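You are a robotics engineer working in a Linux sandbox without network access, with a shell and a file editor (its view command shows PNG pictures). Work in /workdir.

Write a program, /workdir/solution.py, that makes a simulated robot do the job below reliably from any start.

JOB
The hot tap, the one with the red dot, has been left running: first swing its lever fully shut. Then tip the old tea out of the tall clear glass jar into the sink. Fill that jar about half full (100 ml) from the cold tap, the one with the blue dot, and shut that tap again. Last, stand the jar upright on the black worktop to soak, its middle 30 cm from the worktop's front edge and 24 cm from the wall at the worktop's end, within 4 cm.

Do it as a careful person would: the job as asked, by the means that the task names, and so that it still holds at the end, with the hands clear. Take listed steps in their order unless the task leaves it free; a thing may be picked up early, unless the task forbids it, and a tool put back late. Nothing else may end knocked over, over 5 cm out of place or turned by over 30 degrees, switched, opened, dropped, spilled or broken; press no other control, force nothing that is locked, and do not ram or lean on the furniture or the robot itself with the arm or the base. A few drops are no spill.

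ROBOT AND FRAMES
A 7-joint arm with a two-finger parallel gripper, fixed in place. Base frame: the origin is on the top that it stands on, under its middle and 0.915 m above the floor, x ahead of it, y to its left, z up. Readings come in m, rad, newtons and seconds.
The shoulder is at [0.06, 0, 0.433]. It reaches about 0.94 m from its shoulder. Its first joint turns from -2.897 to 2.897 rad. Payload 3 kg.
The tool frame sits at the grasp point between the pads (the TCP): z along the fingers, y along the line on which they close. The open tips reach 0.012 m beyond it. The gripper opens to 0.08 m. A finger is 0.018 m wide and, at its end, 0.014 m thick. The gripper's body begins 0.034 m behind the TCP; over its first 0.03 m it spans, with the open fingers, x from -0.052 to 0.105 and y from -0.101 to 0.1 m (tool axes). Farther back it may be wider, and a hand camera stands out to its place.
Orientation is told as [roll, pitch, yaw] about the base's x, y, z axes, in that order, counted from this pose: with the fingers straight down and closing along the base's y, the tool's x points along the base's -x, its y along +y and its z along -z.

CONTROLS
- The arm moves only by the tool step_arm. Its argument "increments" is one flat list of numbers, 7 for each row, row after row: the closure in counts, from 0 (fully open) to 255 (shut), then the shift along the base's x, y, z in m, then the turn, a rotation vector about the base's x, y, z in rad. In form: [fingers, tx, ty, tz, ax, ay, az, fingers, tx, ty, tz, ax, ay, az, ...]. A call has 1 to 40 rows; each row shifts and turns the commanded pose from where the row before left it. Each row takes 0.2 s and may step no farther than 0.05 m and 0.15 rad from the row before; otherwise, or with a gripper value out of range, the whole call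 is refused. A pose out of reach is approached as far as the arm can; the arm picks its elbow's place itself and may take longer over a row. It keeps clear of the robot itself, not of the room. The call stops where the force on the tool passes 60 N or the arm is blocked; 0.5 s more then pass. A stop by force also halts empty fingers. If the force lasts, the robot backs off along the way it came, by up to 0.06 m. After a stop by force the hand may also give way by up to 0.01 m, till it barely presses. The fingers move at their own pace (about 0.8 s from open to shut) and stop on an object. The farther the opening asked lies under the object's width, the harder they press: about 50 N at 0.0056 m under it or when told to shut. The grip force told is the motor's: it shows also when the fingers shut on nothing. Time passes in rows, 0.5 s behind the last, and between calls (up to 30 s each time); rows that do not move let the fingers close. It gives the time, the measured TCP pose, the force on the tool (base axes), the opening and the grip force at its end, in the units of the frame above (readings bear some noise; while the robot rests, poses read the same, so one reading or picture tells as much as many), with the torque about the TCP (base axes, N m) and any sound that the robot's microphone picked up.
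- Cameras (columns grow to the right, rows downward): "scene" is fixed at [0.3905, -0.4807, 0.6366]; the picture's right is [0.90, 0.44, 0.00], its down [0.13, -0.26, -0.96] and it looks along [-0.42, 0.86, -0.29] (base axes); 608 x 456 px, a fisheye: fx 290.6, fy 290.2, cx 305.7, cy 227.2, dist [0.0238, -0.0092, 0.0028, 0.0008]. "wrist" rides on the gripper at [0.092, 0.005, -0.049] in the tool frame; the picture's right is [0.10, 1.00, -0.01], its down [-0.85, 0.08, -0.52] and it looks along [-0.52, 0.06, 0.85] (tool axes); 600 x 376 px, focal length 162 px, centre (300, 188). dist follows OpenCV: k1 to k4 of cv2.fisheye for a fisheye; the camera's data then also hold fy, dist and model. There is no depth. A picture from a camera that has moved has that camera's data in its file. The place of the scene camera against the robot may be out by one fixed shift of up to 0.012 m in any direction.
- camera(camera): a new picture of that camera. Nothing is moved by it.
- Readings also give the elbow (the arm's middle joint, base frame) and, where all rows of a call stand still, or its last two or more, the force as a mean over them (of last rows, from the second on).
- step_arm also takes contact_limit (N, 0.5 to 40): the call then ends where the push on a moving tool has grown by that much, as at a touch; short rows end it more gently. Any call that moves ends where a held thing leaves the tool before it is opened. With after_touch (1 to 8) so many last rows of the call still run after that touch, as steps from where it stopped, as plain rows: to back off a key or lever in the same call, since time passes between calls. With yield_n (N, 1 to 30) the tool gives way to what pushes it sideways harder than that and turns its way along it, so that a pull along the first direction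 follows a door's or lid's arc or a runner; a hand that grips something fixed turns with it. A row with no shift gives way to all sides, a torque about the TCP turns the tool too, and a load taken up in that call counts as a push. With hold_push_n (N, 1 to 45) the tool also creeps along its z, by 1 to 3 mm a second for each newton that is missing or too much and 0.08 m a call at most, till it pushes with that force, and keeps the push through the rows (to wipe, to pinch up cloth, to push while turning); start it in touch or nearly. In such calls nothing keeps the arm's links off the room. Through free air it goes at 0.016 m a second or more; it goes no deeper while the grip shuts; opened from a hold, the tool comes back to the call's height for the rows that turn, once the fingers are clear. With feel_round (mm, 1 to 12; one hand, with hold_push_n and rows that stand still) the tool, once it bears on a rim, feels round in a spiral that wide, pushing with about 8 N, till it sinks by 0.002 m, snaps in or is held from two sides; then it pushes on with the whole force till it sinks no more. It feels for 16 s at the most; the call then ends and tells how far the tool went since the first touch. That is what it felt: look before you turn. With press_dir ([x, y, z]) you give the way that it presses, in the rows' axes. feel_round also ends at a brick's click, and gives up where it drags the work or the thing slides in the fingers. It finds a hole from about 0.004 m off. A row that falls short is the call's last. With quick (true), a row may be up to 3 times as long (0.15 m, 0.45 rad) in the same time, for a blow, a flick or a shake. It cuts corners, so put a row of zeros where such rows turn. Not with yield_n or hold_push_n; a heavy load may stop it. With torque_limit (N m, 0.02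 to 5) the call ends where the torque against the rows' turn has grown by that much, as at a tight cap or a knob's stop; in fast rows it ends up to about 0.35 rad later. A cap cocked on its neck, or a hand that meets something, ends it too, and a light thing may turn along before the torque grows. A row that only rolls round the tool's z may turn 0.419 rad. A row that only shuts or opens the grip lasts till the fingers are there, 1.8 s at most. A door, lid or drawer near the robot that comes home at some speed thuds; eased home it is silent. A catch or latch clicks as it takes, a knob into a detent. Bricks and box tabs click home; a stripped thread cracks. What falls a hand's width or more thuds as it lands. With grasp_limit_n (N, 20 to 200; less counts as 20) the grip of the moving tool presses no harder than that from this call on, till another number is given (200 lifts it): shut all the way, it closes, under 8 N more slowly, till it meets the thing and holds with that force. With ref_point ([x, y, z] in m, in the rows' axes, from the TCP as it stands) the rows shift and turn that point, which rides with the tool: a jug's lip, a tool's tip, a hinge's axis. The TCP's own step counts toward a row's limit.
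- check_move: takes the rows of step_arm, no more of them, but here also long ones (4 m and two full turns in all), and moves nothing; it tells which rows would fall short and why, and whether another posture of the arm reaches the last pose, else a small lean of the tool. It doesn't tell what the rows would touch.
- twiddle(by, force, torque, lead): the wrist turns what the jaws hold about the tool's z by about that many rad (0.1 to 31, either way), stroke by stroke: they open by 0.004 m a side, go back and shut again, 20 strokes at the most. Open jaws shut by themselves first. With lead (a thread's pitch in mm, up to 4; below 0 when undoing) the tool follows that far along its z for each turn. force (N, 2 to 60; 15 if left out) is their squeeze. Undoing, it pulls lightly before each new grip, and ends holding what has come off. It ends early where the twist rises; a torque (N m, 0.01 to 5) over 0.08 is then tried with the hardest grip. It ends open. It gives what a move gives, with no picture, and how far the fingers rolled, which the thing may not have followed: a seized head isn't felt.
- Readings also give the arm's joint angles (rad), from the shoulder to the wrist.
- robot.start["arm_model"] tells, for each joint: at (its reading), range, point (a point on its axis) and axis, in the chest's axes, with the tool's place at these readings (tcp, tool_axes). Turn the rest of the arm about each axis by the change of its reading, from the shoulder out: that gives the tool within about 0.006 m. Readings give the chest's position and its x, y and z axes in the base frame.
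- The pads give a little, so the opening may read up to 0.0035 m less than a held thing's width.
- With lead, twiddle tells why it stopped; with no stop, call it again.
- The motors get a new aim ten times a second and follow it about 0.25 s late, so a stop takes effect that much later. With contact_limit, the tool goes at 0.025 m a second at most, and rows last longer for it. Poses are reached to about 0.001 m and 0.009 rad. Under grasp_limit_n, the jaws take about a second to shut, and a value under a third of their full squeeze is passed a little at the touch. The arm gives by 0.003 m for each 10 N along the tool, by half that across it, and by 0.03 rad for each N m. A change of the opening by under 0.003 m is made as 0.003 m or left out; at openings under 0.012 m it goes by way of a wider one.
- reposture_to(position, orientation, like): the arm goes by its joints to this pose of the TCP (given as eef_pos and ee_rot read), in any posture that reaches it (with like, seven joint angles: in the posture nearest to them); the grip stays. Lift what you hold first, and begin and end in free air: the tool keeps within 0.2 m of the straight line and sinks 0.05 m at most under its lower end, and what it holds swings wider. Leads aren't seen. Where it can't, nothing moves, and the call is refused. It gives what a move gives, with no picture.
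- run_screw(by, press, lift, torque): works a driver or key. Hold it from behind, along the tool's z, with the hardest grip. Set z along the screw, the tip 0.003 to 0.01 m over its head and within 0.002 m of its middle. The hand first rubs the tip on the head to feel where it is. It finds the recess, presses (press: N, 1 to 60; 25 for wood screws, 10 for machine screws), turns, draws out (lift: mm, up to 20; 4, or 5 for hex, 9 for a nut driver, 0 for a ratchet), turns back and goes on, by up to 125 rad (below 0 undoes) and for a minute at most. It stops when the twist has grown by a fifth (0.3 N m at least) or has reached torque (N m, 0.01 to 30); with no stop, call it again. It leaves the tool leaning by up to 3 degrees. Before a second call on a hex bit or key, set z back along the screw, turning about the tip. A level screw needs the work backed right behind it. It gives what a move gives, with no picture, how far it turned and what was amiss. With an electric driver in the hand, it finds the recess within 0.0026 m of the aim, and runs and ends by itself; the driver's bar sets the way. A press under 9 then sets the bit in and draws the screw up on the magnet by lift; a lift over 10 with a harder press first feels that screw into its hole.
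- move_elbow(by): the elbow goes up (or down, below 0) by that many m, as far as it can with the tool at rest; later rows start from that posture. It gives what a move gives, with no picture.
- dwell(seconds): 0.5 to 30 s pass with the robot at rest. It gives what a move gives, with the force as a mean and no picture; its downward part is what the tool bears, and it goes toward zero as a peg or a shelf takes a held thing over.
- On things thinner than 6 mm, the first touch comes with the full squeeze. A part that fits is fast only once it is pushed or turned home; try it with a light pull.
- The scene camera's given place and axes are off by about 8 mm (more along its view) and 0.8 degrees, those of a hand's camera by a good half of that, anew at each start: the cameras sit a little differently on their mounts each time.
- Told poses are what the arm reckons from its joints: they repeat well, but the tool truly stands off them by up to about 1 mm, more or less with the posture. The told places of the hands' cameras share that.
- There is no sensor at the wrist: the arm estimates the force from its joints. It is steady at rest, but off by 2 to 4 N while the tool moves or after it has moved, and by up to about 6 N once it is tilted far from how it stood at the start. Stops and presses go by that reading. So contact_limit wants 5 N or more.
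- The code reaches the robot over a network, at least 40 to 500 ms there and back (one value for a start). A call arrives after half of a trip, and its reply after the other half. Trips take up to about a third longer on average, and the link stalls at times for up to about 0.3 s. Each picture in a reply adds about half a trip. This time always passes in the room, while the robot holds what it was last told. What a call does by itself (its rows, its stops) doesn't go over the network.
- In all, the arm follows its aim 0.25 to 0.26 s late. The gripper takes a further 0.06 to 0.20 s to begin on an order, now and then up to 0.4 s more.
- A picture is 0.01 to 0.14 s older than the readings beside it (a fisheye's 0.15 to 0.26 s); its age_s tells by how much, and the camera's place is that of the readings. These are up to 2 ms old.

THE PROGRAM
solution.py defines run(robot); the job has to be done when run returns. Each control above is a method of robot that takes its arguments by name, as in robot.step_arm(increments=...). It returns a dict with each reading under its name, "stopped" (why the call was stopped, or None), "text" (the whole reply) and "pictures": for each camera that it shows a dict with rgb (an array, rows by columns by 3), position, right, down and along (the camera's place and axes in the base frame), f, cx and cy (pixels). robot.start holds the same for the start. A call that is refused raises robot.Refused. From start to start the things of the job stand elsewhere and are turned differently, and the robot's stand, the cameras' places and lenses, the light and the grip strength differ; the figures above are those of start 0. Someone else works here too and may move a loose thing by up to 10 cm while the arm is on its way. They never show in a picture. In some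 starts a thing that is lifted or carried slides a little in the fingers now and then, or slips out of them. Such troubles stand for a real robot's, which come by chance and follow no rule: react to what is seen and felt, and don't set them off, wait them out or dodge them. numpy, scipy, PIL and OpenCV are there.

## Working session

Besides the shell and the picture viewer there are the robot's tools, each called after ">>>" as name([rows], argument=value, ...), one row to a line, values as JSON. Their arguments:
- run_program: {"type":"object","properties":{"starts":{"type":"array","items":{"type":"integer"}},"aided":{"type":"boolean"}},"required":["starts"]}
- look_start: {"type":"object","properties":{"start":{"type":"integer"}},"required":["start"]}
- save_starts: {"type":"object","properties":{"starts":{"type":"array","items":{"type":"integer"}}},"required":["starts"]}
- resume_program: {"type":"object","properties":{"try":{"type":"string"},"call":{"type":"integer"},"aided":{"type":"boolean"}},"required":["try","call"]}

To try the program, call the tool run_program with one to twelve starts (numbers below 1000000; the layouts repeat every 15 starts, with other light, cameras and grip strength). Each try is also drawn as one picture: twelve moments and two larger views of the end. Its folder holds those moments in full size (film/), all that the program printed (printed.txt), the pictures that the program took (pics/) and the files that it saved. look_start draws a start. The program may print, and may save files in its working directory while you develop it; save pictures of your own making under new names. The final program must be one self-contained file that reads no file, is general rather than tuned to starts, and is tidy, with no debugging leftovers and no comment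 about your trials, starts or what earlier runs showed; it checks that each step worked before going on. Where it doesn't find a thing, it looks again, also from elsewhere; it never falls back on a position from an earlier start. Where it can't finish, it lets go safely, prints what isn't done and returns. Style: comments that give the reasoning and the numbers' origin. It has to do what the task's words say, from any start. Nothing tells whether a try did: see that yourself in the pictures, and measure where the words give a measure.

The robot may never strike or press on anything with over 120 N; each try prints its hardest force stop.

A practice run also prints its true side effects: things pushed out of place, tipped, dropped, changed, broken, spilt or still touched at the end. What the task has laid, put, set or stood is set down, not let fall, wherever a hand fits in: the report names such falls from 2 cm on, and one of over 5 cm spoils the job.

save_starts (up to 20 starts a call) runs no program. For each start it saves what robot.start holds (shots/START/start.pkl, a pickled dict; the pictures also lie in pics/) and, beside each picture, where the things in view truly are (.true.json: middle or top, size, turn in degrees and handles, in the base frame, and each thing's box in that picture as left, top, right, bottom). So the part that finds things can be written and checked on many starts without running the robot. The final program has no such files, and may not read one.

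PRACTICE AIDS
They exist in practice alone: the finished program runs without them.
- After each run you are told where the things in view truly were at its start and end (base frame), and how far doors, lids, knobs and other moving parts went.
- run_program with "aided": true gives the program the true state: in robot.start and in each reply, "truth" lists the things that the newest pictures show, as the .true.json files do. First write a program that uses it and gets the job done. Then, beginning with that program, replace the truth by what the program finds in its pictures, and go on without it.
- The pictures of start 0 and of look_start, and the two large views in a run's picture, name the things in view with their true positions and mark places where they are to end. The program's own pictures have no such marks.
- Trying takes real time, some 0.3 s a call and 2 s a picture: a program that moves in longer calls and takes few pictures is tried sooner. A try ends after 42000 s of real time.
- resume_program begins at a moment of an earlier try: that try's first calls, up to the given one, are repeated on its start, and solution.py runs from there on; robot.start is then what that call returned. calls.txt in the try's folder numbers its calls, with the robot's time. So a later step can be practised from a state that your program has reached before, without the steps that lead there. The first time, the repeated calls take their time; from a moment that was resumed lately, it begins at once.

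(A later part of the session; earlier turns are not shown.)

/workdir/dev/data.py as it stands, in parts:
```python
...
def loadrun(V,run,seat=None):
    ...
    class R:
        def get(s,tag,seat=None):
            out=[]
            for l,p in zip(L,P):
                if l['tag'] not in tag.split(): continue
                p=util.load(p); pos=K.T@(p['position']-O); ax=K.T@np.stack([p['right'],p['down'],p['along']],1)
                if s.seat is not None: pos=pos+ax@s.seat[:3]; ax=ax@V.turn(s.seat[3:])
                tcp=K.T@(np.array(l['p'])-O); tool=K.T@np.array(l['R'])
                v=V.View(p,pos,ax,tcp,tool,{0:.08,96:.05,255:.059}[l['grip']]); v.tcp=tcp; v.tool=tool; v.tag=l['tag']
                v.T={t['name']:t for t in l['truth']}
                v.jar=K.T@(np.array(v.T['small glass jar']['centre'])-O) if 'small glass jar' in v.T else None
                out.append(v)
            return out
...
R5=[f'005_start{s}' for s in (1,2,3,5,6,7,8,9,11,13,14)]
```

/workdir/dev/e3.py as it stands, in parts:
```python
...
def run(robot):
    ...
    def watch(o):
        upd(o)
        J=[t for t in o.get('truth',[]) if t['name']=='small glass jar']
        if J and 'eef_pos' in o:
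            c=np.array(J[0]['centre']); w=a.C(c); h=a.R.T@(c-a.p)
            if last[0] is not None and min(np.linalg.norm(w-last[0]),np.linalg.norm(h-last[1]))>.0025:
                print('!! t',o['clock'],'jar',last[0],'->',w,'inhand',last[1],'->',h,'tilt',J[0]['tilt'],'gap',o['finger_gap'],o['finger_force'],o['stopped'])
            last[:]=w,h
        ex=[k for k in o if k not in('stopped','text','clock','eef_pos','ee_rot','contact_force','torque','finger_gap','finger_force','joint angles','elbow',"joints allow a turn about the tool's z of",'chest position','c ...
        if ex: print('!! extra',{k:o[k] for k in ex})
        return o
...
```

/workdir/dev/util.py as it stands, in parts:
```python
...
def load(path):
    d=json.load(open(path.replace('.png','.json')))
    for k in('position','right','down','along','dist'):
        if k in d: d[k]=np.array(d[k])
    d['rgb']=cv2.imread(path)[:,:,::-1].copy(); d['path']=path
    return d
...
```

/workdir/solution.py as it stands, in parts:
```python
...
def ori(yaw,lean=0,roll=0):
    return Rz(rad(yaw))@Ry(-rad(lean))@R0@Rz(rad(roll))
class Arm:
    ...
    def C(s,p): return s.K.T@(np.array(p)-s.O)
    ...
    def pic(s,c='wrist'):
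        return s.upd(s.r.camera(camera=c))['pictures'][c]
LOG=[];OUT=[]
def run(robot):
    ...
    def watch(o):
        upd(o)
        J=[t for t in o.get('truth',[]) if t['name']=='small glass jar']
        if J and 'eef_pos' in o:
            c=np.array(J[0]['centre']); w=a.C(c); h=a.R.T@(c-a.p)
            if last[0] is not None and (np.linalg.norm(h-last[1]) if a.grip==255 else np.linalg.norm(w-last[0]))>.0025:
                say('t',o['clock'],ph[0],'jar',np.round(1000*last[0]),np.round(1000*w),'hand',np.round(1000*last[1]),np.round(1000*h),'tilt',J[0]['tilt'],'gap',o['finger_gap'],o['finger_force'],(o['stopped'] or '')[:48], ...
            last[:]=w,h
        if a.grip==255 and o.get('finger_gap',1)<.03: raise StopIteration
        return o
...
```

```bash
cd /workdir/dev; cat > main.py <<'E'
"""Shuts the hot tap, empties the glass jar, half fills it at the cold tap and stands it to soak.

One hand has to work both the levers and the jar, so the jar is parked beside the sink while
the cold tap is opened and again while it is shut. Everything is found with the wrist camera,
and the water is measured by its weight.

Positions are in metres from the robot's base, in the counter's axes: x along the worktop to
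the end wall, y to the window, z up. Angles are in degrees.
"""
import cv2
import numpy as np
from scipy.optimize import least_squares
from scipy.spatial.transform import Rotation
from scipy.stats import theilslopes

ALONG, BACK, UP = np.eye(3)

# The job.
WATER_ML = 100.0
FROM_FRONT_EDGE = 0.30
FROM_END_WALL = 0.24
PLACE_TOLERANCE = 0.02      # half of the 4 cm allowed; the rest is left for measuring errors

# The shape of the taps, measured in wrist pictures from the coloured dot on the lever's pivot.
# A shut lever points at the front edge, like the spout under it, and opens anticlockwise.
HOT, COLD = 0, 1
DOT_RADIUS = 0.0072
LEVER_HALF_WIDTH = 0.0075
LEVER_REACH = 0.058         # pushed here, a whole 18 mm finger bears on the 75 mm lever
LEVER_DROP = 0.009          # from the dot down to the middle of the lever's side
OUTLET = np.array([0.0, -0.11, -0.072])
FILL_ANGLE = 15.0           # a sixth of the lever's swing: a thin stream, easy to dose

# The shape of the jar, measured likewise. Its place is always told by the middle of its mouth.
JAR_HEIGHT = 0.115
JAR_RADIUS, FOOT_RADIUS, RIM_RADIUS, MOUTH_RADIUS = 0.0298, 0.028, 0.027, 0.0237
GRIP_DEPTH = 0.04           # under the rim: below the neck, yet above the centre of mass
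CARRY_HEIGHT = 0.035        # well clear of the sink's 5 mm lip, yet no height to fall from
SLIDE_LIMIT = 0.01          # any more and the pads are on the neck, where the jar can swing

# The hand. Closures are counts, 255 of them to the 0.08 m stroke.
OPEN, STRADDLE, SHUT = 0, 96, 255
STRADDLE_PLAY = 0.025 - LEVER_HALF_WIDTH    # from either pad to the lever between them
LEVER_LEAN = 45.0           # keeps the gripper's body off the spout and the camera off the soap
JAR_LEAN = 80.0             # nearly level, so that the mouth is free and a roll tips the jar
TRAVEL_HEIGHT = 0.065       # of the TCP over the dots; no part hangs over 0.05 m below the TCP
FAST, STEADY, SLOW = 0.04, 0.02, 0.0025     # metres a row: empty, with the jar, at a touch
NEWTONS_PER_ML = 0.00981


class Trouble(Exception):
    """A step did not work."""


class JarLost(Trouble):
    """The jar has left the fingers."""


# ------------------------------------------------------------------------------- geometry

def unit(vectors):
    return vectors / np.linalg.norm(vectors, axis=-1, keepdims=True)


def turn(rotation_vector):
    return Rotation.from_rotvec(rotation_vector).as_matrix()


def heading(degrees):
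    """Level unit vectors, that far anticlockwise from the x axis."""
    angle = np.radians(degrees)
    return np.stack([np.cos(angle), np.sin(angle), np.zeros_like(angle)], axis=-1)


def bearing(vectors):
    return np.degrees(np.arctan2(vectors[..., 1], vectors[..., 0]))


def level_length(vectors):
    return np.hypot(vectors[..., 0], vectors[..., 1])


def at_height(point, z):
    return np.array([point[0], point[1], z])


def lattice(low, high, step):
    axes = [np.arange(a, b + step / 2, step) for a, b in zip(low, high)]
    return np.stack(np.meshgrid(*axes), axis=-1).reshape(-1, 3)


def hand(yaw, lean, roll=0.0):
    """Tool axes with the fingers raised by lean from straight down towards yaw, camera on top."""
    return Rotation.from_euler("ZYZ", [yaw, 180 - lean, 180 + roll], degrees=True).as_matrix()


# ------------------------------------------------------------------------------- pictures

def white_balanced(rgb):
    """Takes the colour cast out: most of any picture (steel, worktop, walls, hand) is grey."""
    usable = rgb[(rgb.min(axis=2) > 30) & (rgb.max(axis=2) < 240)]
    if len(usable) == 0:
        return rgb
    return rgb / np.median(usable / usable.mean(axis=1, keepdims=True), axis=0)


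class View:
    """A wrist picture and the camera's pose; axes has right, down and along as its columns."""

    def __init__(self, picture, position, axes, tcp, tool, gap):
        self.f, self.centre = picture["f"], np.array([picture["cx"], picture["cy"]])
        self.position, self.axes = position, axes
        self.rgb = cv2.GaussianBlur(white_balanced(np.asarray(picture["rgb"], np.float32)), (0, 0), 0.7)
        self.grey = self.rgb.mean(axis=2)
        # On a log scale contrasts don't depend on the exposure; the offset keeps the grain of
        # the black worktop from counting as contrast. What the hand covers is NaN.
        logs = np.log(self.rgb + 20)
        logs[self._hand_mask(tcp, tool, gap)] = np.nan
        self.tone = logs.mean(axis=2)
        self.redness = logs[..., 0] - logs[..., 1]

    def _hand_mask(self, tcp, tool, gap):
        """The pixels of the gripper's body and fingers: their sizes plus a few millimetres."""
        parts = [[(x, y, z) for x, z in ((-0.016, -0.032), (0.04, -0.06)) for y in (-0.11, 0.11)]]
        for side in (-1, 1):
            parts.append([(x, side * (gap / 2 + y), z) for x in (-0.012, 0.012)
                          for y, z in ((-0.002, 0.014), (0.016, 0.014), (-0.002, -0.036), (0.03, -0.036))])
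        mask = np.zeros(self.grey.shape, np.uint8)
        for corners in parts:
            pixels = self.project(tcp + np.array(corners) @ tool.T)
            cv2.fillConvexPoly(mask, cv2.convexHull(np.round(pixels).astype(np.int32)), 1)
        return mask > 0

    def depth(self, points):
        return (points - self.position) @ self.axes[:, 2]

    def project(self, points):
        local = (points - self.position) @ self.axes
        return self.centre + self.f * local[..., :2] / np.maximum(local[..., 2:], 1e-4)

    def rays(self, pixels):
        slopes = (pixels - self.centre) / self.f
        return unit(slopes @ self.axes[:, :2].T + self.axes[:, 2])

    def at_pixels(self, pixels, image=None):
        """Samples of an image (the tone unless another is given); NaN where nothing is seen."""
        flat = np.clip(pixels, -9, 9999).reshape(-1, 2).astype(np.float32)
        table = np.resize(flat, (len(flat) // 1000 + 1, 1000, 2))   # cv2.remap wants a 2-D table
        values = cv2.remap(self.tone if image is None else image, table, None, cv2.INTER_LINEAR,
                           borderValue=np.nan)
        return values.ravel()[:len(flat)].reshape(pixels.shape[:-1])

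    def at(self, points, image=None):
        return self.at_pixels(self.project(points), image)

    def contrast(self, points, step):
        """How much brighter it is a step ahead of the points than a step behind; 0 if hidden."""
        return np.nan_to_num(self.at(points + step) - self.at(points - step))


# ------------------------------------------------------------------------ seeing the room

def room_heading(views):
    """The direction of the room's level edges, modulo 90 degrees.

    A straight edge and the camera span a plane, and a level edge runs along that plane's level
    line. Counter, sill and floorboards agree on it and outvote everything else.
    """
    trials = np.arange(0, 90, 0.1)
    votes = np.zeros_like(trials)
    for view in views:
        lines = cv2.createLineSegmentDetector().detect(view.grey.clip(0, 255).astype(np.uint8))[0]
        if lines is None:
            continue
        ends = lines.reshape(-1, 2, 2)
        normals = unit(np.cross(view.rays(ends[:, 0]), view.rays(ends[:, 1])))
        # Upright planes may hold upright edges, level planes fix no direction, and lines of
        # under 15 pixels are mostly bits of curves.
        telling = (np.abs(normals[:, 2]) > 0.08) & (np.abs(normals[:, 2]) < 0.92)
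        telling &= np.isfinite(view.at_pixels(ends.mean(axis=1)))
        weights = telling * np.maximum(level_length(ends[:, 0] - ends[:, 1]) - 15, 0)
        misses = (bearing(normals) - trials[:, None] + 45) % 90 - 45
        votes += np.exp(-0.5 * (misses / 1.5) ** 2) @ weights
    return trials[votes.argmax()]


def find_dark_edge(views, line, outward, trials):
    """Where the black worktop gives way to something bright, or None if it doesn't.

    The line is moved by each trial offset; only at the edge's true place and height does it
    lie on the step in all views at once.
    """
    steps = [view.contrast(trials[:, None] + line, 0.004 * outward).clip(-1.5, 1.5) for view in views]
    scores = np.mean(steps, axis=(0, 2))
    return trials[scores.argmax()] if scores.max() > 0.2 else None


def find_clutter(views, points):
    """The points that are coloured in every view that shows them: the inside of cups and the like."""
    colour = np.abs([view.at(points, view.redness) for view in views])
    return points[((colour > 0.1).sum(axis=0) >= 2) & ~(colour <= 0.1).any(axis=0)]


# ------------------------------------------------------------------------ seeing the taps

def dot_blobs(view, tap):
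    """Compact, wholly visible patches of that tap's colour: rows of column, row and radius."""
    red, green, blue = cv2.split(view.rgb)
    if tap == HOT:      # the last term rejects both pink and brown
        excess = red - (green + blue) / 2 - 1.5 * np.abs(green - blue)
    else:
        excess = np.minimum(blue - red, 2 * (blue - green))
    strong = (excess > 25) & (excess > 0.2 * np.maximum(red, blue))
    count, labels, stats, _ = cv2.connectedComponentsWithStats(strong.astype(np.uint8))
    blobs = []
    for label in range(1, count):
        left, top, width, height, area = stats[label]
        corners = np.array([(x, y) for x in (left - 1, left + width) for y in (top - 1, top + height)])
        if area > max(4, 0.4 * width * height) and np.isfinite(view.at_pixels(corners)).all():
            box = np.s_[top:top + height, left:left + width]
            patch = np.where(labels[box] == label, excess[box], 0)
            rows, columns = np.nonzero(patch > 0.5 * patch.max())
            blobs.append((left + columns.mean(), top + rows.mean(), np.sqrt(len(rows) / np.pi)))
    return np.array(blobs).reshape(-1, 3)


def dot_candidates(first, second, tap):
    """The places where both views see a patch of a dot's colour and size, with their misfits."""
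    found = []
    others = dot_blobs(second, tap)
    for a in dot_blobs(first, tap):
        for b in others:
            rays = np.stack([first.rays(a[:2]), -second.rays(b[:2])], axis=1)
            ranges = np.linalg.lstsq(rays, second.position - first.position, rcond=None)[0]
            if ranges.min() < 0.08 or ranges.max() > 0.6:
                continue
            p, q = first.position + ranges[0] * rays[:, 0], second.position - ranges[1] * rays[:, 1]
            radii = np.array([a[2] * first.depth(p), b[2] * second.depth(q)]) / first.f
            # The rays may pass 15 mm apart, and the size may be out by nearly a factor of two.
            misfit = max(np.linalg.norm(p - q) / 0.015, np.abs(np.log(radii / DOT_RADIUS)).max() / 0.6)
            if misfit < 1:
                found.append(((p + q) / 2, misfit))
    return found


def find_dots(first, second):
    """The red and the blue dot, level and side by side along the counter, or None."""
    pairs = []
    blues = dot_candidates(first, second, COLD)
    for red, red_misfit in dot_candidates(first, second, HOT):
        for blue, blue_misfit in blues:
            along, across, rise = blue - red
            if 0.1 < along < 0.3 and abs(across) < 0.04 and abs(rise) < 0.025:
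                pairs.append((red_misfit + blue_misfit, np.array([red, blue])))
    return min(pairs, key=lambda pair: pair[0])[1] if pairs else None


def adjust_dots(views, dots):
    """Fits both dots and the camera's seat on its bracket to all sightings of the dots.

    Returns the dots, the seat (a shift and a turn in the camera's axes) and the median miss in
    pixels. The stated error of the hand camera, 5 mm and half a degree, serves as the prior.
    """
    sightings = []
    for view in views:
        for tap in (HOT, COLD):
            sight = dots[tap] - view.position
            blobs = dot_blobs(view, tap)
            blobs = blobs[np.linalg.norm(np.cross(view.rays(blobs[:, :2]), sight), axis=1) < 0.025]
            # From less than 40 degrees above, a dot runs together with its image in the chrome.
            if len(blobs) and -unit(sight)[2] > np.sin(np.radians(40)):
                sightings.append((view, tap, blobs[blobs[:, 2].argmax(), :2]))
    if np.bincount([tap for _, tap, _ in sightings], minlength=2).min() < 3:
        return dots, np.zeros(6), np.inf

    def misses(unknowns):
        *places, shift, twist = unknowns.reshape(4, 3)
        local = np.array([(places[tap] - view.position) @ view.axes - shift for view, tap, _ in sightings])
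        local = local @ turn(twist)
        seen = np.array([pixel - view.centre for view, _, pixel in sightings])
        return (views[0].f * local[:, :2] / local[:, 2:] - seen).ravel()

    fit = least_squares(lambda x: np.concatenate([misses(x) / 0.4, x[6:9] / 0.005, x[9:] / 0.008]),
                        np.concatenate([dots.ravel(), np.zeros(6)]), loss="soft_l1", x_scale=0.001).x
    return fit[:6].reshape(2, 3), fit[6:], np.median(np.abs(misses(fit)))


def lever_angle(views, dot):
    """How far the lever stands open: where all views show a long edge on either side of it.

    Chrome may be lighter or darker than what is behind it, so both signs count. The spout and
    the sink's rim lie lower and so fall on another angle in each view.
    """
    angles = np.arange(-10.0, 101.0)
    ahead, aside = heading(angles - 90)[:, None, None], heading(angles)[:, None, None]
    spine = dot - 0.004 * UP + np.linspace(0.028, 0.068, 21)[:, None, None] * ahead
    widths = (LEVER_HALF_WIDTH + np.linspace(-0.004, 0.002, 7))[:, None]
    score = np.zeros_like(angles)
    for view in views:
        for side in (-1, 1):
            edges = np.median(view.contrast(spine + side * widths * aside, 0.001 * aside), axis=1)
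            score += np.log(np.abs(edges).mean(axis=1) + 0.03)
    return angles[score.argmax()]


def water_runs(view, outlet):
    """Whether a thin bright line hangs under the outlet, in front of the bowl's dark wall."""
    aside = unit(np.cross(outlet - view.position, UP))
    sheet = (outlet - np.linspace(0.02, 0.085, 24)[:, None, None] * UP
             + np.linspace(-0.008, 0.008, 33)[:, None] * aside)
    ridge = view.at(sheet) - np.maximum(view.at(sheet + 0.005 * aside), view.at(sheet - 0.005 * aside))
    return np.median(np.nan_to_num(ridge), axis=0).max() > 0.12


# ------------------------------------------------------------------------- seeing the jar

def edge_share(view, centres, outward, radius, band):
    """The share of an outline that is brighter within than without, from -1 to 1.

    A step of some 15 % counts in full, so that a few glints can't outweigh a faint whole.
    """
    return np.tanh(-view.contrast(centres + radius * outward, band * outward) / 0.15).mean(axis=-1)


def rim_match(view, mouths, band):
    """How well a rim fits there: the glass shows as a light ring round a darker mouth."""
    mouths = mouths[:, None]
    far_half = heading(bearing(mouths - view.position) + np.linspace(-85, 85, 14))
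    inner = -edge_share(view, mouths, heading(np.arange(0.0, 360, 12)), MOUTH_RADIUS, min(band, 0.0015))
    return (2 * inner + edge_share(view, mouths, far_half, RIM_RADIUS, band)) / 3


def jar_match(view, mouths, band):
    """How well a whole upright jar fits there; flanks and foot tell it from the low glass dishes."""
    sight = view.position - mouths[:, None]
    near = bearing(sight)
    tangent = np.degrees(np.arccos(JAR_RADIUS / np.maximum(level_length(sight), JAR_RADIUS)))
    body = mouths[:, None] - np.linspace(0.2, 0.93, 12)[:, None] * JAR_HEIGHT * UP
    flanks = sum(edge_share(view, body, heading(near + side * tangent), JAR_RADIUS, band) for side in (-1, 1))
    foot = edge_share(view, mouths[:, None] - JAR_HEIGHT * UP,
                      heading(near + np.linspace(-0.9, 0.9, 12) * tangent), FOOT_RADIUS, band)
    return (3 * rim_match(view, mouths, band) + flanks + foot) / 6


def find_mouth(view, match, low, high, step, least):
    """The best match within that box, narrowed down twice, or None if it scores under least."""
    for _ in range(3):
        trials = lattice(low, high, step)
        scores = match(view, trials, max(0.8 * step, 0.001))
        best = trials[scores.argmax()]
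        low, high, step = best - 2 * step, best + 2 * step, step / 2.5
    return best if scores.max() >= least else None


def holds_tea(view, mouth):
    """Whether the jar's floor, seen through the mouth, is red-brown over more than a few drops."""
    floor = (mouth - 0.85 * JAR_HEIGHT * UP
             + np.array([0.005, 0.01, 0.015])[:, None, None] * heading(np.arange(0.0, 360, 30)))
    return (view.at(floor, view.redness) > 0.15).mean() > 0.2


# -------------------------------------------------------------------------------- the arm

class Arm:
    """The robot's controls, addressed in the counter's axes."""

    def __init__(self, robot):
        self.robot = robot
        self.reply = robot.start
        self.counter = np.eye(3)    # the counter's axes in the base frame
        self.seat = np.zeros(6)     # how the camera truly sits against its told place
        self.closure = OPEN

    def _pose(self, reply):
        tool = Rotation.from_euler("xyz", reply["ee_rot"]).as_matrix() @ np.diag([-1.0, 1.0, -1.0])
        return self.counter.T @ reply["eef_pos"], self.counter.T @ tool

    @property
    def tcp(self):
        return self._pose(self.reply)[0]

    @property
    def tool(self):
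        return self._pose(self.reply)[1]

    def _rows(self, poses, pace):
        """Rows that lead straight from pose to pose; a radian counts as a third of a metre."""
        rows, here, axes = [], self.tcp, self.tool
        for position, tool in poses:
            shift = self.counter @ (position - here)
            spin = self.counter @ Rotation.from_matrix(tool @ axes.T).as_rotvec()
            count = int(max(np.linalg.norm(shift) / pace, np.linalg.norm(spin) / max(3 * pace, 0.03))) + 1
            rows += [[self.closure, *(shift / count), *(spin / count)]] * count
            here, axes = position, tool
        return rows

    def _step(self, rows, **options):
        """Runs the rows, 40 to a call, and tells why they were stopped, if they were."""
        for first in range(0, len(rows), 40):
            self.reply = self.robot.step_arm(increments=np.ravel(rows[first:first + 40]).tolist(), **options)
            if self.reply["stopped"]:
                break
        return self.reply["stopped"]

    def _follow(self, poses, pace, **options):
        stopped = self._step(self._rows(poses, pace), **options)
        if self.closure == SHUT and (self.reply["finger_gap"] < JAR_RADIUS or "left" in str(stopped)):
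            raise JarLost("the jar slipped out of the fingers")
        return stopped

    def move(self, *poses, pace=FAST):
        """Goes through the poses, each a position and tool axes, and checks that it arrived."""
        stopped = self._follow(poses, pace)
        if stopped or np.linalg.norm(self.tcp - poses[-1][0]) > 0.015:
            raise Trouble(f"the arm did not get where it was sent ({stopped or 'out of reach'})")

    def feel(self, *poses, newtons, pace=2 * SLOW):
        """Goes through the poses slowly; True if a touch of that force ended the move."""
        return bool(self._follow(poses, pace, contact_limit=newtons))

    def reaches(self, *poses):
        """Whether the arm could follow those poses; nothing moves."""
        return True

    def grip(self, closure):
        """Sets the fingers, allowing them the 0.8 s that they need, and returns their gap."""
        self.closure = closure
        self._step([[closure] + [0.0] * 6] * 5)
        return self.reply["finger_gap"]

    def weigh(self, seconds):
        """Rests; returns the middle of that time and the mean downward force on the tool."""
        self.reply = self.robot.dwell(seconds=seconds)
        return self.reply["clock"] - seconds / 2, -self.reply["mean force"][2]

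    def shoot(self):
        return self.robot.camera(camera="wrist")["pictures"]["wrist"], self.reply

    def view(self, shot):
        """A shot, placed by what is known by now of the counter's axes and the camera's seat."""
        picture, reply = shot
        axes = self.counter.T @ np.column_stack([picture["right"], picture["down"], picture["along"]])
        position = self.counter.T @ picture["position"] + axes @ self.seat[:3]
        return View(picture, position, axes @ turn(self.seat[3:]), *self._pose(reply), reply["finger_gap"])

    def look(self):
        return self.view(self.shoot())


# -------------------------------------------------------------------------------- the taps

class Taps:
    """Finds and works both taps. Their dots are the landmarks for all else at the sink."""

    def __init__(self, arm):
        self.arm = arm
        self.dots = None
        self.angles = [None, None]
        self.running = [True, False]

    def outlet(self, tap):
        return self.dots[tap] + OUTLET

    def fly(self, position, tool):
        """Takes the empty hand up, across above the taps and all glassware, and down."""
        level = self.dots[:, 2].max() + TRAVEL_HEIGHT
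        here = self.arm.tcp
        self.arm.move((at_height(here, max(here[2], level)), self.arm.tool),
                      (at_height(position, max(position[2], level)), tool), (position, tool))

    def find(self):
        """Finds the counter's direction, then the dots, from one lookout after another."""
        arm = self.arm
        shots = [(arm.reply["pictures"]["wrist"], arm.reply)]
        # The robot faces along the counter or out into the room, never the window, which
        # settles the quarter turn.
        yaw = (room_heading([arm.view(shots[0])]) + 22) % 90 - 22
        arm.counter = turn(np.radians(yaw) * UP)
        # The lookouts are at half the arm's reach and higher than anything on a counter.
        lookouts = np.array([(0.37, 0.05, 0.28), (0.52, 0.05, 0.28), (0.42, -0.05, 0.33),
                             (0.60, -0.05, 0.33), (0.45, 0.13, 0.33), (0.30, 0.13, 0.33)])
        # The hand turns only once it is there: on the way the last joint could run out of range.
        arm.move((lookouts[0], arm.tool))
        for lookout in lookouts:
            arm.move((lookout, hand(90, LEVER_LEAN)))
            shots.append(arm.shoot())
            error = (room_heading([arm.view(shot) for shot in shots]) + 45) % 90 - 45
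            arm.counter = arm.counter @ turn(np.radians(error) * UP)
            if len(shots) > 2:
                dots = find_dots(arm.view(shots[-2]), arm.view(shots[-1]))
                if dots is not None and self.inspect(dots, shots[-2:]):
                    return
        raise Trouble("the taps' dots were not found")

    def inspect(self, dots, earlier_shots=()):
        """Fixes dots, lever angles and the camera's seat from close by; False if they don't fit.

        The seat shows only when the hand turns between pictures, so it turns about two axes.
        """
        arm, shots = self.arm, list(earlier_shots)
        for share, offset, yaw, lean in ((0.5, (0, -0.12, 0.09), 90, 68), (0.4, (0, -0.09, 0.07), 55, 45),
                                         (0.9, (0, -0.08, 0.06), 90, 45), (0.6, (0, -0.09, 0.09), 130, 30),
                                         (0.1, (0, -0.08, 0.06), 100, 45)):
            arm.move((dots[HOT] + share * (dots[COLD] - dots[HOT]) + offset, hand(yaw, lean)))
            shots.append(arm.shoot())
        dots, seat, miss = adjust_dots([arm.view(shot) for shot in shots], dots)
        if miss > 1.0:
            return False
        self.dots, arm.seat = dots, arm.seat + seat
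        views = [arm.view(shot) for shot in shots]
        self.angles = [lever_angle(views, dot) for dot in dots]
        return True

    def _at_lever(self, tap, angle, aside=0.0, above=0.0):
        """The pose astride the lever at that angle, moved aside towards opening, or up."""
        position = (self.dots[tap] + LEVER_REACH * heading(angle - 90) + aside * heading(angle)
                    + (above - LEVER_DROP) * UP)
        return position, hand(90 + min(angle, 50), LEVER_LEAN)     # the wrist turns no farther

    def _straddle(self, tap):
        """Lowers a finger on either side of the lever; False if one lands on something."""
        self.arm.closure = STRADDLE
        self.fly(*self._at_lever(tap, self.angles[tap], above=0.04))
        return not self.arm.feel(self._at_lever(tap, self.angles[tap]), newtons=10)

    def _sweep(self, tap, start, end):
        """Poses in which the trailing pad pushes the lever along; unclamped, it can't bind."""
        aside = np.sign(end - start) * STRADDLE_PLAY
        return [self._at_lever(tap, angle, aside) for angle in np.linspace(start, end, int(abs(end - start) / 3) + 2)]

    def _leave_and_watch(self, tap):
        """Lifts the hand off the lever and looks from over the bowl whether water runs."""
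        self.arm.move(self._at_lever(tap, self.angles[tap]), pace=2 * SLOW)
        self.arm.move(self._at_lever(tap, self.angles[tap], above=0.04), pace=STEADY)
        self.arm.closure = OPEN
        yaw = 115 if tap == HOT else 65     # from the side, so that the spout hides nothing
        self.fly(self.outlet(tap) - 0.11 * heading(yaw) + 0.05 * UP, hand(yaw, 70))
        return water_runs(self.arm.look(), self.outlet(tap))

    def _look_again(self):
        self.arm.closure = OPEN
        self.fly(at_height(self.arm.tcp, self.dots[:, 2].max() + TRAVEL_HEIGHT), self.arm.tool)
        self.inspect(self.dots)

    def shut(self, tap):
        """Swings the lever until its stop is felt, and checks that the water has stopped."""
        for newtons in (10, 20, 35):    # a stiff lever can pass for the stop
            if self._straddle(tap):
                self.arm.move(*self._sweep(tap, max(self.angles[tap], 5) + 4, 4), pace=2 * SLOW)
                felt = self.arm.feel(*self._sweep(tap, 4, -10), newtons=newtons, pace=SLOW / 2)
                pad = self.arm.tcp + STRADDLE_PLAY * self.arm.tool[:, 1]
                self.angles[tap] = max(bearing(pad - self.dots[tap]) + 90, 0)
                if not self._leave_and_watch(tap) and felt and self.angles[tap] < 2:
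                    self.running[tap] = False
                    return
            self._look_again()
        raise Trouble("the lever would not go to its stop")

    def open(self, tap):
        """Opens the tap a little, and a little more if no water shows."""
        for extra in (0, 5, 10):
            if self._straddle(tap):
                self.running[tap] = True
                target = max(FILL_ANGLE + extra, self.angles[tap])
                self.arm.move(*self._sweep(tap, self.angles[tap] - 4, target), pace=SLOW)
                self.angles[tap] = target
                if self._leave_and_watch(tap):
                    return
            self._look_again()
        raise Trouble("no water came from the tap")


# ----------------------------------------------------------------------------- the worktop

class Worktop:
    """The black top between the sink and the end wall, as seen from above."""

    # Offsets from the blue dot, with yaw and lean. The first three, well apart and turned
    # differently, give the edges' places; the fingers hide another patch in each.
    LOOKOUTS = (((0.27, -0.18, 0.09), 25, 55), ((0.10, -0.24, 0.09), 35, 78), ((0.10, -0.43, 0.09), 15, 78),
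                ((0.28, -0.40, 0.09), 50, 70), ((0.05, -0.33, 0.07), 20, 80), ((0.20, -0.30, 0.07), 25, 80))

    def __init__(self, arm, taps):
        self.arm, self.taps = arm, taps
        self.views = []
        x, y, _ = taps.dots[COLD]
        self.begin = x + 0.17   # the sink's steel top ends that far past the cold tap
        for view in self.tour():
            self.views.append(view)
            if len(self.views) >= 3 and self._measure(y):
                break
        else:
            raise Trouble("the worktop's front edge or the end wall was not found")
        self.goal = np.array([self.wall - FROM_END_WALL, self.front + FROM_FRONT_EDGE, self.top])
        # Near the sink, well in from the edge, and far from the things at the back and the wall.
        self.parking = np.array([self.begin + 0.07, self.front + 0.14, self.top])
        self.low = np.array([self.begin, self.front, self.top])
        self.high = np.array([self.wall, y + 0.08, self.top])

    def tour(self):
        for offset, yaw, lean in self.LOOKOUTS:
            self.taps.fly(self.taps.dots[COLD] + offset, hand(yaw, lean))
            yield self.arm.look()

    def _measure(self, tap_y):
        """Finds the front edge against the floor, and the wall above the black upstand."""
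        # The robot stands on this same top, so it lies within a few centimetres of z = 0.
        front = find_dark_edge(self.views, (self.begin + np.linspace(0.03, 0.28, 26))[:, None] * ALONG, -BACK,
                               lattice((0, tap_y - 0.7, -0.04), (0, tap_y - 0.25, 0.03), 0.002))
        wall = find_dark_edge(self.views, (tap_y + np.linspace(-0.28, 0.05, 26))[:, None] * BACK, ALONG,
                              lattice((self.begin + 0.15, 0, 0.01), (self.begin + 0.7, 0, 0.12), 0.002))
        if front is None or wall is None:
            return False
        self.wall, self.front, self.top = wall[0], front[1], front[2]
        return True

    def obstacles(self, mouth):
        """Points that the hand must keep off beside the jar: coloured cups and the cold tap."""
        points = np.concatenate([lattice(self.low - 0.1 * ALONG + z * UP, self.high + z * UP, 0.01)
                                 for z in (0.05, 0.11)])     # the heights of the gripper's body
        clutter = find_clutter(self.views, points[level_length(points - mouth) > 1.5 * JAR_RADIUS])
        spout = np.linspace(self.taps.dots[COLD], self.taps.outlet(COLD) - 0.015 * BACK, 8) + 0.02 * ALONG
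        return np.concatenate([clutter, spout])


# --------------------------------------------------------------------------------- the jar

class Jar:
    """Finds, takes, carries and sets down the jar, looking at it again at every stage."""

    # Stops on the way in, as distances behind and above the grasp. At the second and third the
    # fingertips are still 2 cm short of the glass; at the last the palm is 1 cm from it.
    STATIONS = ((0.07, 0.145), (0.065, 0.075), (0.06, 0.015), (0.008, 0.0))

    def __init__(self, arm, taps, worktop):
        self.arm, self.taps, self.worktop = arm, taps, worktop
        self.mouth = None       # where it was last seen
        self.hold = None        # while it is held: the mouth in the tool's frame ...
        self.first_hold = None  # ... the same when the fingers shut ...
        self.standing = None    # ... and the mouth's height as it stood
        self.search(worktop.views)
        self.obstacles = worktop.obstacles(self.mouth)

    def search(self, views):
        """Looks over the whole worktop, first in the views at hand and then from the lookouts."""
        low, high = self.worktop.low + JAR_HEIGHT * UP, self.worktop.high + JAR_HEIGHT * UP
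        for source in (reversed(views), self.worktop.tour()):
            for view in source:
                self.mouth = find_mouth(view, jar_match, low, high, 0.003, 0.6)
                if self.mouth is not None:
                    return
        raise Trouble("no upright jar is to be seen on the worktop")

    def _spot(self, between_fingers):
        """Looks whether the jar is still about where it was, and notes its exact place."""
        match, span, step = (rim_match, 0.012, 0.0015) if between_fingers else (jar_match, 0.015, 0.003)
        mouth = find_mouth(self.arm.look(), match, self.mouth - span, self.mouth + span, step, 0.55)
        if mouth is not None:
            self.mouth = mouth
        return mouth is not None

    def _beside(self, yaw, behind, above):
        return self.mouth - behind * heading(yaw) + (above - GRIP_DEPTH) * UP, hand(yaw, JAR_LEAN)

    def _choose_yaw(self, place):
        """The hand's direction for the jar at that place: within reach and clear of obstacles."""
        # A level hand in line with the arm would need the wrist bent backwards; turned some 30
        # degrees to the window, it bends sideways and the forearm stays off the taps.
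        easy = bearing(place) + 30
        yaws = easy + np.arange(-30.0, 51.0, 5.0)
        offsets = self.obstacles - place
        ahead, aside = heading(yaws) @ offsets.T, np.abs(heading(yaws + 90) @ offsets.T)
        # Seen from above, body and wrist sweep a strip 0.2 m wide from 0.03 to 0.3 m behind the jar.
        clearance = np.hypot(np.maximum(np.abs(ahead + 0.165) - 0.135, 0), np.maximum(aside - 0.1, 0)).min(axis=1)
        grasp = at_height(place, self.worktop.top + JAR_HEIGHT - GRIP_DEPTH)
        for index in np.lexsort((np.abs(yaws - easy), -np.minimum(clearance, 0.02))):
            tool = hand(yaws[index], JAR_LEAN)
            if self.arm.reaches((grasp + 0.1 * UP, tool), (grasp, tool)):
                return yaws[index]
        raise Trouble("the jar's place is out of the arm's reach")

    def _close_in(self, yaw):
        """Brings the open fingers round the jar; False if it has moved or something is in the way."""
        for station in self.STATIONS:
            if station is self.STATIONS[0]:
                self.taps.fly(*self._beside(yaw, *station))
            elif self.arm.feel(self._beside(yaw, *station), newtons=10):
                return False
            if not self._spot(between_fingers=station is self.STATIONS[-1]):
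                return False
        # With the pads on the jar's axis the palm all but touches it and keeps it from swinging.
        return not self.arm.feel(self._beside(yaw, 0, 0), newtons=10)

    def _lift(self):
        """Grips and lifts; True if the jar came along without sliding."""
        if abs(self.arm.grip(SHUT) - 2 * JAR_RADIUS) > 0.007:    # the pads give 3.5 mm, sizes vary
            self.arm.grip(OPEN)
            return False
        self.standing = self.mouth[2]
        # The fingers centre the jar on the line between them.
        self.hold = self.first_hold = (self.mouth - self.arm.tcp) @ self.arm.tool * [1, 0, 1]
        self.arm.move((self.arm.tcp + CARRY_HEIGHT * UP, self.arm.tool), pace=STEADY / 2)
        if self.is_firm():
            return True
        self.lower()
        return False

    def take(self):
        for _ in range(6):
            if self._close_in(self._choose_yaw(self.mouth)) and self._lift():
                return
            self.find_again()
        raise Trouble("the jar could not be taken firmly")

    def let_go(self):
        """Opens the hand and lifts it straight up, where nothing can be in its way."""
        self.hold = None
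        if self.arm.closure != OPEN:
            self.arm.grip(OPEN)
        self.taps.fly(at_height(self.arm.tcp, self.taps.dots[COLD][2] + TRAVEL_HEIGHT), self.arm.tool)

    def find_again(self):
        self.let_go()
        self.search([self.arm.look()])

    def check_hold(self):
        """Sees how the jar sits in the fingers now; returns the view."""
        view, tcp = self.arm.look(), self.arm.tcp
        # The rim is fainter against the steel, but the fingers' gap vouches for the jar.
        mouth = find_mouth(view, rim_match, tcp + (-0.018, -0.018, -0.003),
                           tcp + (0.018, 0.018, GRIP_DEPTH + 0.012), 0.0015, 0.25)
        if mouth is not None:
            self.hold = (mouth - tcp) @ self.arm.tool
        self.mouth = tcp + self.arm.tool @ self.hold
        return view

    def is_firm(self):
        self.check_hold()
        return np.linalg.norm(self.hold - self.first_hold) < SLIDE_LIMIT

    def pose(self, mouth, yaw):
        """The hand's pose that puts the mouth there, as the jar sits now."""
        tool = hand(yaw, JAR_LEAN)
        return mouth - tool @ self.hold, tool

    def carry(self, place, yaw=None):
        """Takes the jar to over that place, with its foot at carrying height all the way."""
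        level = self.standing + CARRY_HEIGHT
        there = self.pose(at_height(place, level), self._choose_yaw(place) if yaw is None else yaw)
        self.arm.move((at_height(self.arm.tcp, there[0][2]), self.arm.tool), there, pace=STEADY)

    def lower(self):
        """Lowers the jar until the worktop bears it, lets go and backs away."""
        arm, tool = self.arm, self.arm.tool
        yaw = bearing(tool[:, 2])
        down = at_height(arm.tcp, self.standing - (tool @ self.hold)[2])
        for newtons in (6, 9, 12):      # the force reading drifts by up to 4 N in a move
            if arm.feel((down - 0.01 * UP, tool), newtons=newtons, pace=SLOW) and arm.tcp[2] < down[2] + 0.006:
                break
        else:
            raise Trouble("the worktop was not felt under the jar")
        self.mouth, self.hold = arm.tcp + tool @ self.hold, None
        arm.grip(OPEN)
        # Wet glass may cling to one pad, so the fingers are centred on it before they draw back.
        self._spot(between_fingers=True)
        aside = tool[:, 1] * (tool[:, 1] @ (self.mouth - arm.tcp))
        arm.move((arm.tcp + aside - 0.004 * heading(yaw), tool), pace=2 * SLOW)
        arm.move(self._beside(yaw, *self.STATIONS[2]), pace=STEADY)

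    def put(self, place):
        self.carry(place)
        self.check_hold()
        self.lower()


# --------------------------------------------------------------------------------- the job

class Job:
    SINK_YAW = 62.0     # the wrist stays over the bowl, and the gripper's body off both spouts

    def __init__(self, robot):
        self.arm = Arm(robot)
        self.taps = Taps(self.arm)
        self.worktop = self.jar = None
        self.emptied = False
        self.water = 0.0

    def shut_hot_tap(self):
        self.taps.find()
        self.taps.shut(HOT)

    def empty_jar(self):
        self.worktop = Worktop(self.arm, self.taps)
        self.jar = Jar(self.arm, self.taps, self.worktop)
        self._handle_jar(lambda: self._at_sink(self._pour), lambda: self.emptied)

    def fill_jar(self):
        self.taps.open(COLD)
        self._handle_jar(lambda: self._at_sink(self._fill), lambda: self.water > 0.85 * WATER_ML)

    def shut_cold_tap(self):
        self.taps.shut(COLD)

    def stand_jar(self):
        goal = self.worktop.goal
        self._handle_jar(lambda: self.jar.put(goal), lambda: level_length(self.jar.mouth - goal) < PLACE_TOLERANCE)

    def _handle_jar(self, errand, done):
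        """Takes the jar on the errand until that is done and the jar is seen standing again."""
        for _ in range(4):
            try:
                self.jar.take()
                errand()
            except JarLost as lost:
                print(f"Looking again: {lost}.")
            self.jar.find_again()
            if done():
                return
        raise Trouble("four goes with the jar did not do it")

    def _over_bowl(self):
        """A place over the bowl, a hand's width in front of the spouts."""
        return self.taps.outlet(COLD) + (-0.035, -0.10, 0)

    def _at_sink(self, work):
        """Carries the jar to the bowl, does the work if it still sits firmly, and parks it."""
        self.jar.carry(self.worktop.parking)    # from there the way passes in front of the taps
        self.jar.carry(self._over_bowl(), self.SINK_YAW)
        if self.jar.is_firm():
            work()
        self.jar.put(self.worktop.parking)

    def _pour(self):
        """Rolls the mouth down to the middle of the bowl, slowly once the tea can run."""
        upright = self.arm.tcp, self.arm.tool
        low = self.arm.tcp - 0.025 * UP
        for roll in (-125, -145):   # well past level, so that the shoulder drains too
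            self.arm.move((low, hand(self.SINK_YAW, JAR_LEAN, -45)), (low, hand(self.SINK_YAW, JAR_LEAN, roll)),
                          pace=STEADY)
            self.arm.weigh(3)
            self.arm.move((low, hand(self.SINK_YAW, JAR_LEAN, -45)), upright, pace=1.5 * STEADY)
            if not holds_tea(self.jar.check_hold(), self.jar.mouth):
                self.emptied = True
                return

    def _fill(self):
        """Holds the mouth 2 cm under the outlet until the water weighs enough.

        The force reading jumps with every move but is steady at rest. So it is its rise that
        is measured: that gives the flow, and flow times time in the stream gives the amount.
        """
        arm, jar = self.arm, self.jar
        under = self.taps.outlet(COLD) - 0.02 * UP
        beside = under - 2 * JAR_RADIUS * heading(self.SINK_YAW)
        arm.move(jar.pose(beside, self.SINK_YAW), pace=STEADY)
        if jar.is_firm():
            arm.move(jar.pose(under, self.SINK_YAW), pace=STEADY)
            # The rim crosses the stream half a second before the move in is reported, and
            # about 0.8 s after the move out is decided (link, lag and half the way).
            began = arm.reply["clock"] - 0.5 - 0.8
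            loads = [arm.weigh(0.5) for _ in range(3)]
            while True:
                times, weights = np.transpose(loads)
                flow = theilslopes(weights, times)[0] / NEWTONS_PER_ML
                spent = arm.reply["clock"] - began
                left = (WATER_ML - self.water) / max(flow, 0.1) - spent
                # A trickle of under 2 ml a second means that the stream misses the mouth.
                if left < 0.4 or (flow < 2 and spent > 7):
                    break
                loads.append(arm.weigh(1.0 if left > 2.4 else max(left - 0.3, 0.5)))
            self.water += max(flow, 0) * spent
            arm.move(jar.pose(beside, self.SINK_YAW), pace=STEADY)
        arm.move(jar.pose(at_height(self._over_bowl(), jar.standing + CARRY_HEIGHT), self.SINK_YAW), pace=STEADY)
        jar.check_hold()

    def _free_hand(self):
        if self.jar is not None and self.jar.hold is not None:
            self.jar.put(self.worktop.parking)

    def _shut_taps(self):
        for tap in (COLD, HOT):
            if self.taps.dots is not None and self.taps.running[tap]:
                self.taps.shut(tap)

    def _withdraw(self):
        if self.jar is not None:
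            self.jar.let_go()

    def make_safe(self):
        """After a failure: sets the jar down, stops the water and takes the hand away."""
        for measure in (self._free_hand, self._withdraw, self._shut_taps, self._withdraw):
            try:
                measure()
            except (Trouble, self.arm.robot.Refused) as trouble:
                print(f"While clearing up: {trouble}.")


def run(robot):
    job = Job(robot)
    steps = [("shut the hot tap", job.shut_hot_tap),
             ("tip the tea out", job.empty_jar),
             ("fill the jar", job.fill_jar),
             ("shut the cold tap", job.shut_cold_tap),
             ("stand the jar in its place", job.stand_jar)]
    for number, (_, step) in enumerate(steps):
        try:
            step()
        except (Trouble, robot.Refused) as trouble:
            print(f"Stopped: {trouble}. Not done: {', '.join(name for name, _ in steps[number:])}.")
            job.make_safe()
            return
    print(f"Done: both taps are shut, and the jar stands in its place with about {job.water:.0f} ml.")
E
cat > hook.py <<'E'


# ---- development logging
import functools, pickle, json, traceback, time
np.set_printoptions(precision=4, suppress=True, linewidth=220)
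_J=[None]; _log=open('dev.txt','w'); _shots=[]
def _say(*a):
    print('%.1f'%_J[0].arm.reply['clock'] if _J[0] else '',*a,file=_log,flush=True)
def _short(x): return [a for a in x if isinstance(a,(int,float,str,bool,np.floating)) or (isinstance(a,np.ndarray) and a.size<7)]
def _wrap(o,n,pre=False):
    f=o[n] if isinstance(o,dict) else getattr(o,n)
    def g(*a,**k):
        if pre: _say('>',n,*_short(a))
        r=f(*a,**k)
        if not pre: _say(n,'->',r if not(isinstance(r,np.ndarray) and r.size>12) else r.shape)
        return r
    if isinstance(o,dict): o[n]=g
    else: setattr(o,n,g)
for n in 'find_dots adjust_dots lever_angle water_runs find_dark_edge find_clutter holds_tea'.split(): _wrap(globals(),n)
for n in '_choose_yaw _close_in _lift is_firm'.split(): _wrap(Jar,n)
for n in 'take put lower search'.split(): _wrap(Jar,n,True)
for n in 'shut open inspect'.split(): _wrap(Taps,n,True)
for n in 'grip weigh reaches'.split(): _wrap(Arm,n)
_fm=find_mouth
def find_mouth(view,match,low,high,step,least):
    t=time.process_time(); m=_fm(view,match,low,high,step,-9); q=match(view,m[None],.001)[0]; a=_J[0].arm
    _say('mouth',match.__name__,m,'q %.2f'%q,'hand',np.round(1000*(m-a.tcp)@a.tool,1),'pic',len(_shots),'cpu %.1f'%(time.process_time()-t))
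    return m if q>=least else None
_st=Arm._step
def _step(s,rows,**k):
    r=_st(s,rows,**k); o=s.reply
    ex={x:o[x] for x in o if x not in('stopped','text','clock','eef_pos','ee_rot','contact_force','torque','finger_gap','finger_force','joint angles','elbow',"joints allow a turn about the tool's z of",'chest position','chest axes','truth','pictures','taken','mean force')}
    _say('  step',len(rows),k or '',s.tcp,'F',o['contact_force'],'gap',o['finger_gap'],o['finger_force'],'q',o['joint angles'],'STOP '+r[:60] if r else '','EXTRA %s'%ex if ex else '')
    return r
Arm._step=_step
_sh=Arm.shoot
def _shoot(s):
    r=_sh(s); _shots.append({k:s.reply[k] for k in('eef_pos','ee_rot','finger_gap','clock')}|{'tag':[f.name for f in traceback.extract_stack()[-6:-1]]}); return r
Arm.shoot=_shoot
_ji=Job.__init__
def _init(s,r): _ji(s,r); _J[0]=s
Job.__init__=_init
_run=run
def run(robot):
    try: _run(robot)
    finally:
        j=_J[0]; w=j.worktop
        pickle.dump(dict(shots=_shots,counter=j.arm.counter,seat=j.arm.seat,dots=j.taps.dots,water=j.water,goal=w and w.goal,mouth=j.jar and j.jar.mouth,obst=j.jar and j.jar.obstacles),open('dev.pkl','wb'))
        if 0: _say(robot.check_move(increments=[0,0,0,.02,0,0,0])); _say(robot.check_move(increments=[0,0,0,.02,0,0,0,0,.6,0,0,0,0,0]))
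E
cat main.py hook.py | sed 's/if 0: _say/if 1: _say/' > ../solution.py
python - <<'E'
import main as M, base, numpy as np
print(abs(M.hand(30,80)-base.ori(30,80,180)).max(),abs(M.hand(60,80,-125)-base.ori(60,80,55)).max(), M.hand(90,45)[:,1])
import pickle
from data import *
S,DD=pickle.load(open('seats.pkl','rb'))
for run in R5:
    r=loadrun(M,run,S[run]); L=r.get('look'); d=DD[run]; vs=L[:4]+r.get('overhot'); sv=r.get('survey')
    P=np.concatenate([M.lattice((.25,-.455,z),(.712,.08,z),.01) for z in(.045,.105)]); C=M.find_clutter(sv,P)
    tum=M.level_length(C-[.63,-.228,0]); cup=(C[:,0]<.37)&(C[:,1]>-.11); 
    print(run,M.lever_angle(vs,d[0]),M.lever_angle(vs,d[1]),M.lever_angle(vs+r.get('overcold')[:1],d[1]),(tum<.07).sum(),C[tum<.07].min(0)[:2],C[tum<.07].max(0)[:2],cup.sum(),C[(tum>=.07)&~cup][:2].ravel())
E
```

```text
2.220446049250313e-16 3.885780586188048e-16 [ 1. -0.  0.]
005_start1 40.0 1.0 1.0 125 [ 0.58  -0.265] [ 0.69  -0.185] 54 [ 0.7   -0.235  0.045  0.71  -0.235  0.045]
005_start2 40.0 3.0 0.0 118 [ 0.58  -0.265] [ 0.69  -0.185] 71 [ 0.7   -0.235  0.045  0.7   -0.215  0.045]
005_start3 40.0 1.0 1.0 109 [ 0.58  -0.265] [ 0.69  -0.185] 59 [ 0.7   -0.205  0.045  0.7   -0.235  0.105]
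005_start5 40.0 3.0 2.0 100 [ 0.58  -0.265] [ 0.69  -0.185] 73 [ 0.7   -0.235  0.045  0.7   -0.205  0.045]
005_start6 41.0 -1.0 -1.0 136 [ 0.58  -0.265] [ 0.69  -0.185] 63 [ 0.7   -0.235  0.045  0.7   -0.225  0.045]
005_start7 40.0 2.0 1.0 112 [ 0.58  -0.265] [ 0.69  -0.185] 72 [ 0.7   -0.215  0.045  0.71  -0.215  0.045]
005_start8 40.0 3.0 2.0 127 [ 0.58  -0.265] [ 0.69  -0.185] 76 [ 0.7   -0.235  0.045  0.7   -0.215  0.045]
005_start9 40.0 2.0 2.0 114 [ 0.58  -0.265] [ 0.69  -0.185] 47 [ 0.7   -0.235  0.045  0.7   -0.215  0.045]
005_start11 41.0 2.0 2.0 118 [ 0.58  -0.265] [ 0.69  -0.195] 73 [ 0.7   -0.235  0.045  0.7   -0.215  0.045]
005_start13 41.0 2.0 1.0 130 [ 0.58  -0.265] [ 0.69  -0.185] 79 [ 0.7   -0.235  0.045  0.7   -0.215  0.045]
005_start14 40.0 0.0 0.0 112 [ 0.58  -0.275] [ 0.69  -0.185] 75 [ 0.71  -0.285  0.045  0.7   -0.275  0.045]
```

>>> run_program(starts=[3])

```text
start 3: the program ran to its end; ended at 243 s after 132 calls; force stops 0; side effects: none; picture: runs/009_start3/film.png
truly, at the start (base frame, m): hot tap lever middle [0.072, 0.412, 0.128], turned to 40.0 degrees (shut 0.0, open 90.0); small glass jar middle [0.629, 0.535, 0.043], turned 158.0 degrees; sink middle [0.109, 0.183, -0.091], turned -40.0 degrees; worktop end top [0.582, 0.648, -0.014], turned -40.0 degrees; cold tap lever middle [0.19, 0.541, 0.128], turned to 0.0 degrees (shut 0.0, open 90.0); hand soap pump middle [0.127, 0.577, 0.176], slid to -0.0 (shut 0.0, open 0.013); pink dosing cup middle [0.296, 0.615, 0.015], turned -23.0 degrees
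truly, at the end (base frame, m): hot tap lever middle [0.07, 0.406, 0.128], turned to -0.0 degrees (shut 0.0, open 90.0); small glass jar middle [0.49, 0.674, 0.043], turned 171.0 degrees; sink middle [0.109, 0.183, -0.091], turned -40.0 degrees; worktop end top [0.582, 0.648, -0.014], turned -40.0 degrees; green tumbler middle [0.645, 0.745, 0.068], turned -40.0 degrees; pink dosing cup middle [0.296, 0.615, 0.015], turned -23.0 degrees; glass ramekin middle [0.372, 0.798, 0.005], turned -55.0 degrees; cold tap lever middle [0.19, 0.541, 0.128], turned to -0.0 degrees (shut 0.0, open 90.0); glass ramekin middle [0.297, 0.76, 0.005], turned -99.0 degrees; glass ramekin middle [0.423, 0.872, 0.005], turned -8.0 degrees; hand soap pump middle [0.127, 0.577, 0.176], slid to -0.0 (shut 0.0, open 0.013); hand soap bottle middle [0.124, 0.584, 0.069], turned 20.0 degrees
truly, parts that move: hot tap lever turns from 0 (shut) to 90 (open) degrees: 40 at the start, -0 to 40 on the way, -0 at the end; cold tap lever turns from 0 (shut) to 90 (open) degrees: 0 at the start, 0 to 15.1 on the way, -0 at the end; hand soap pump slides from 0 (shut) to 13 (open) mm: -0 at the start, -0 to -0 on the way, -0 at the end
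Done: both taps are shut, and the jar stands in its place with about 111 ml.
```

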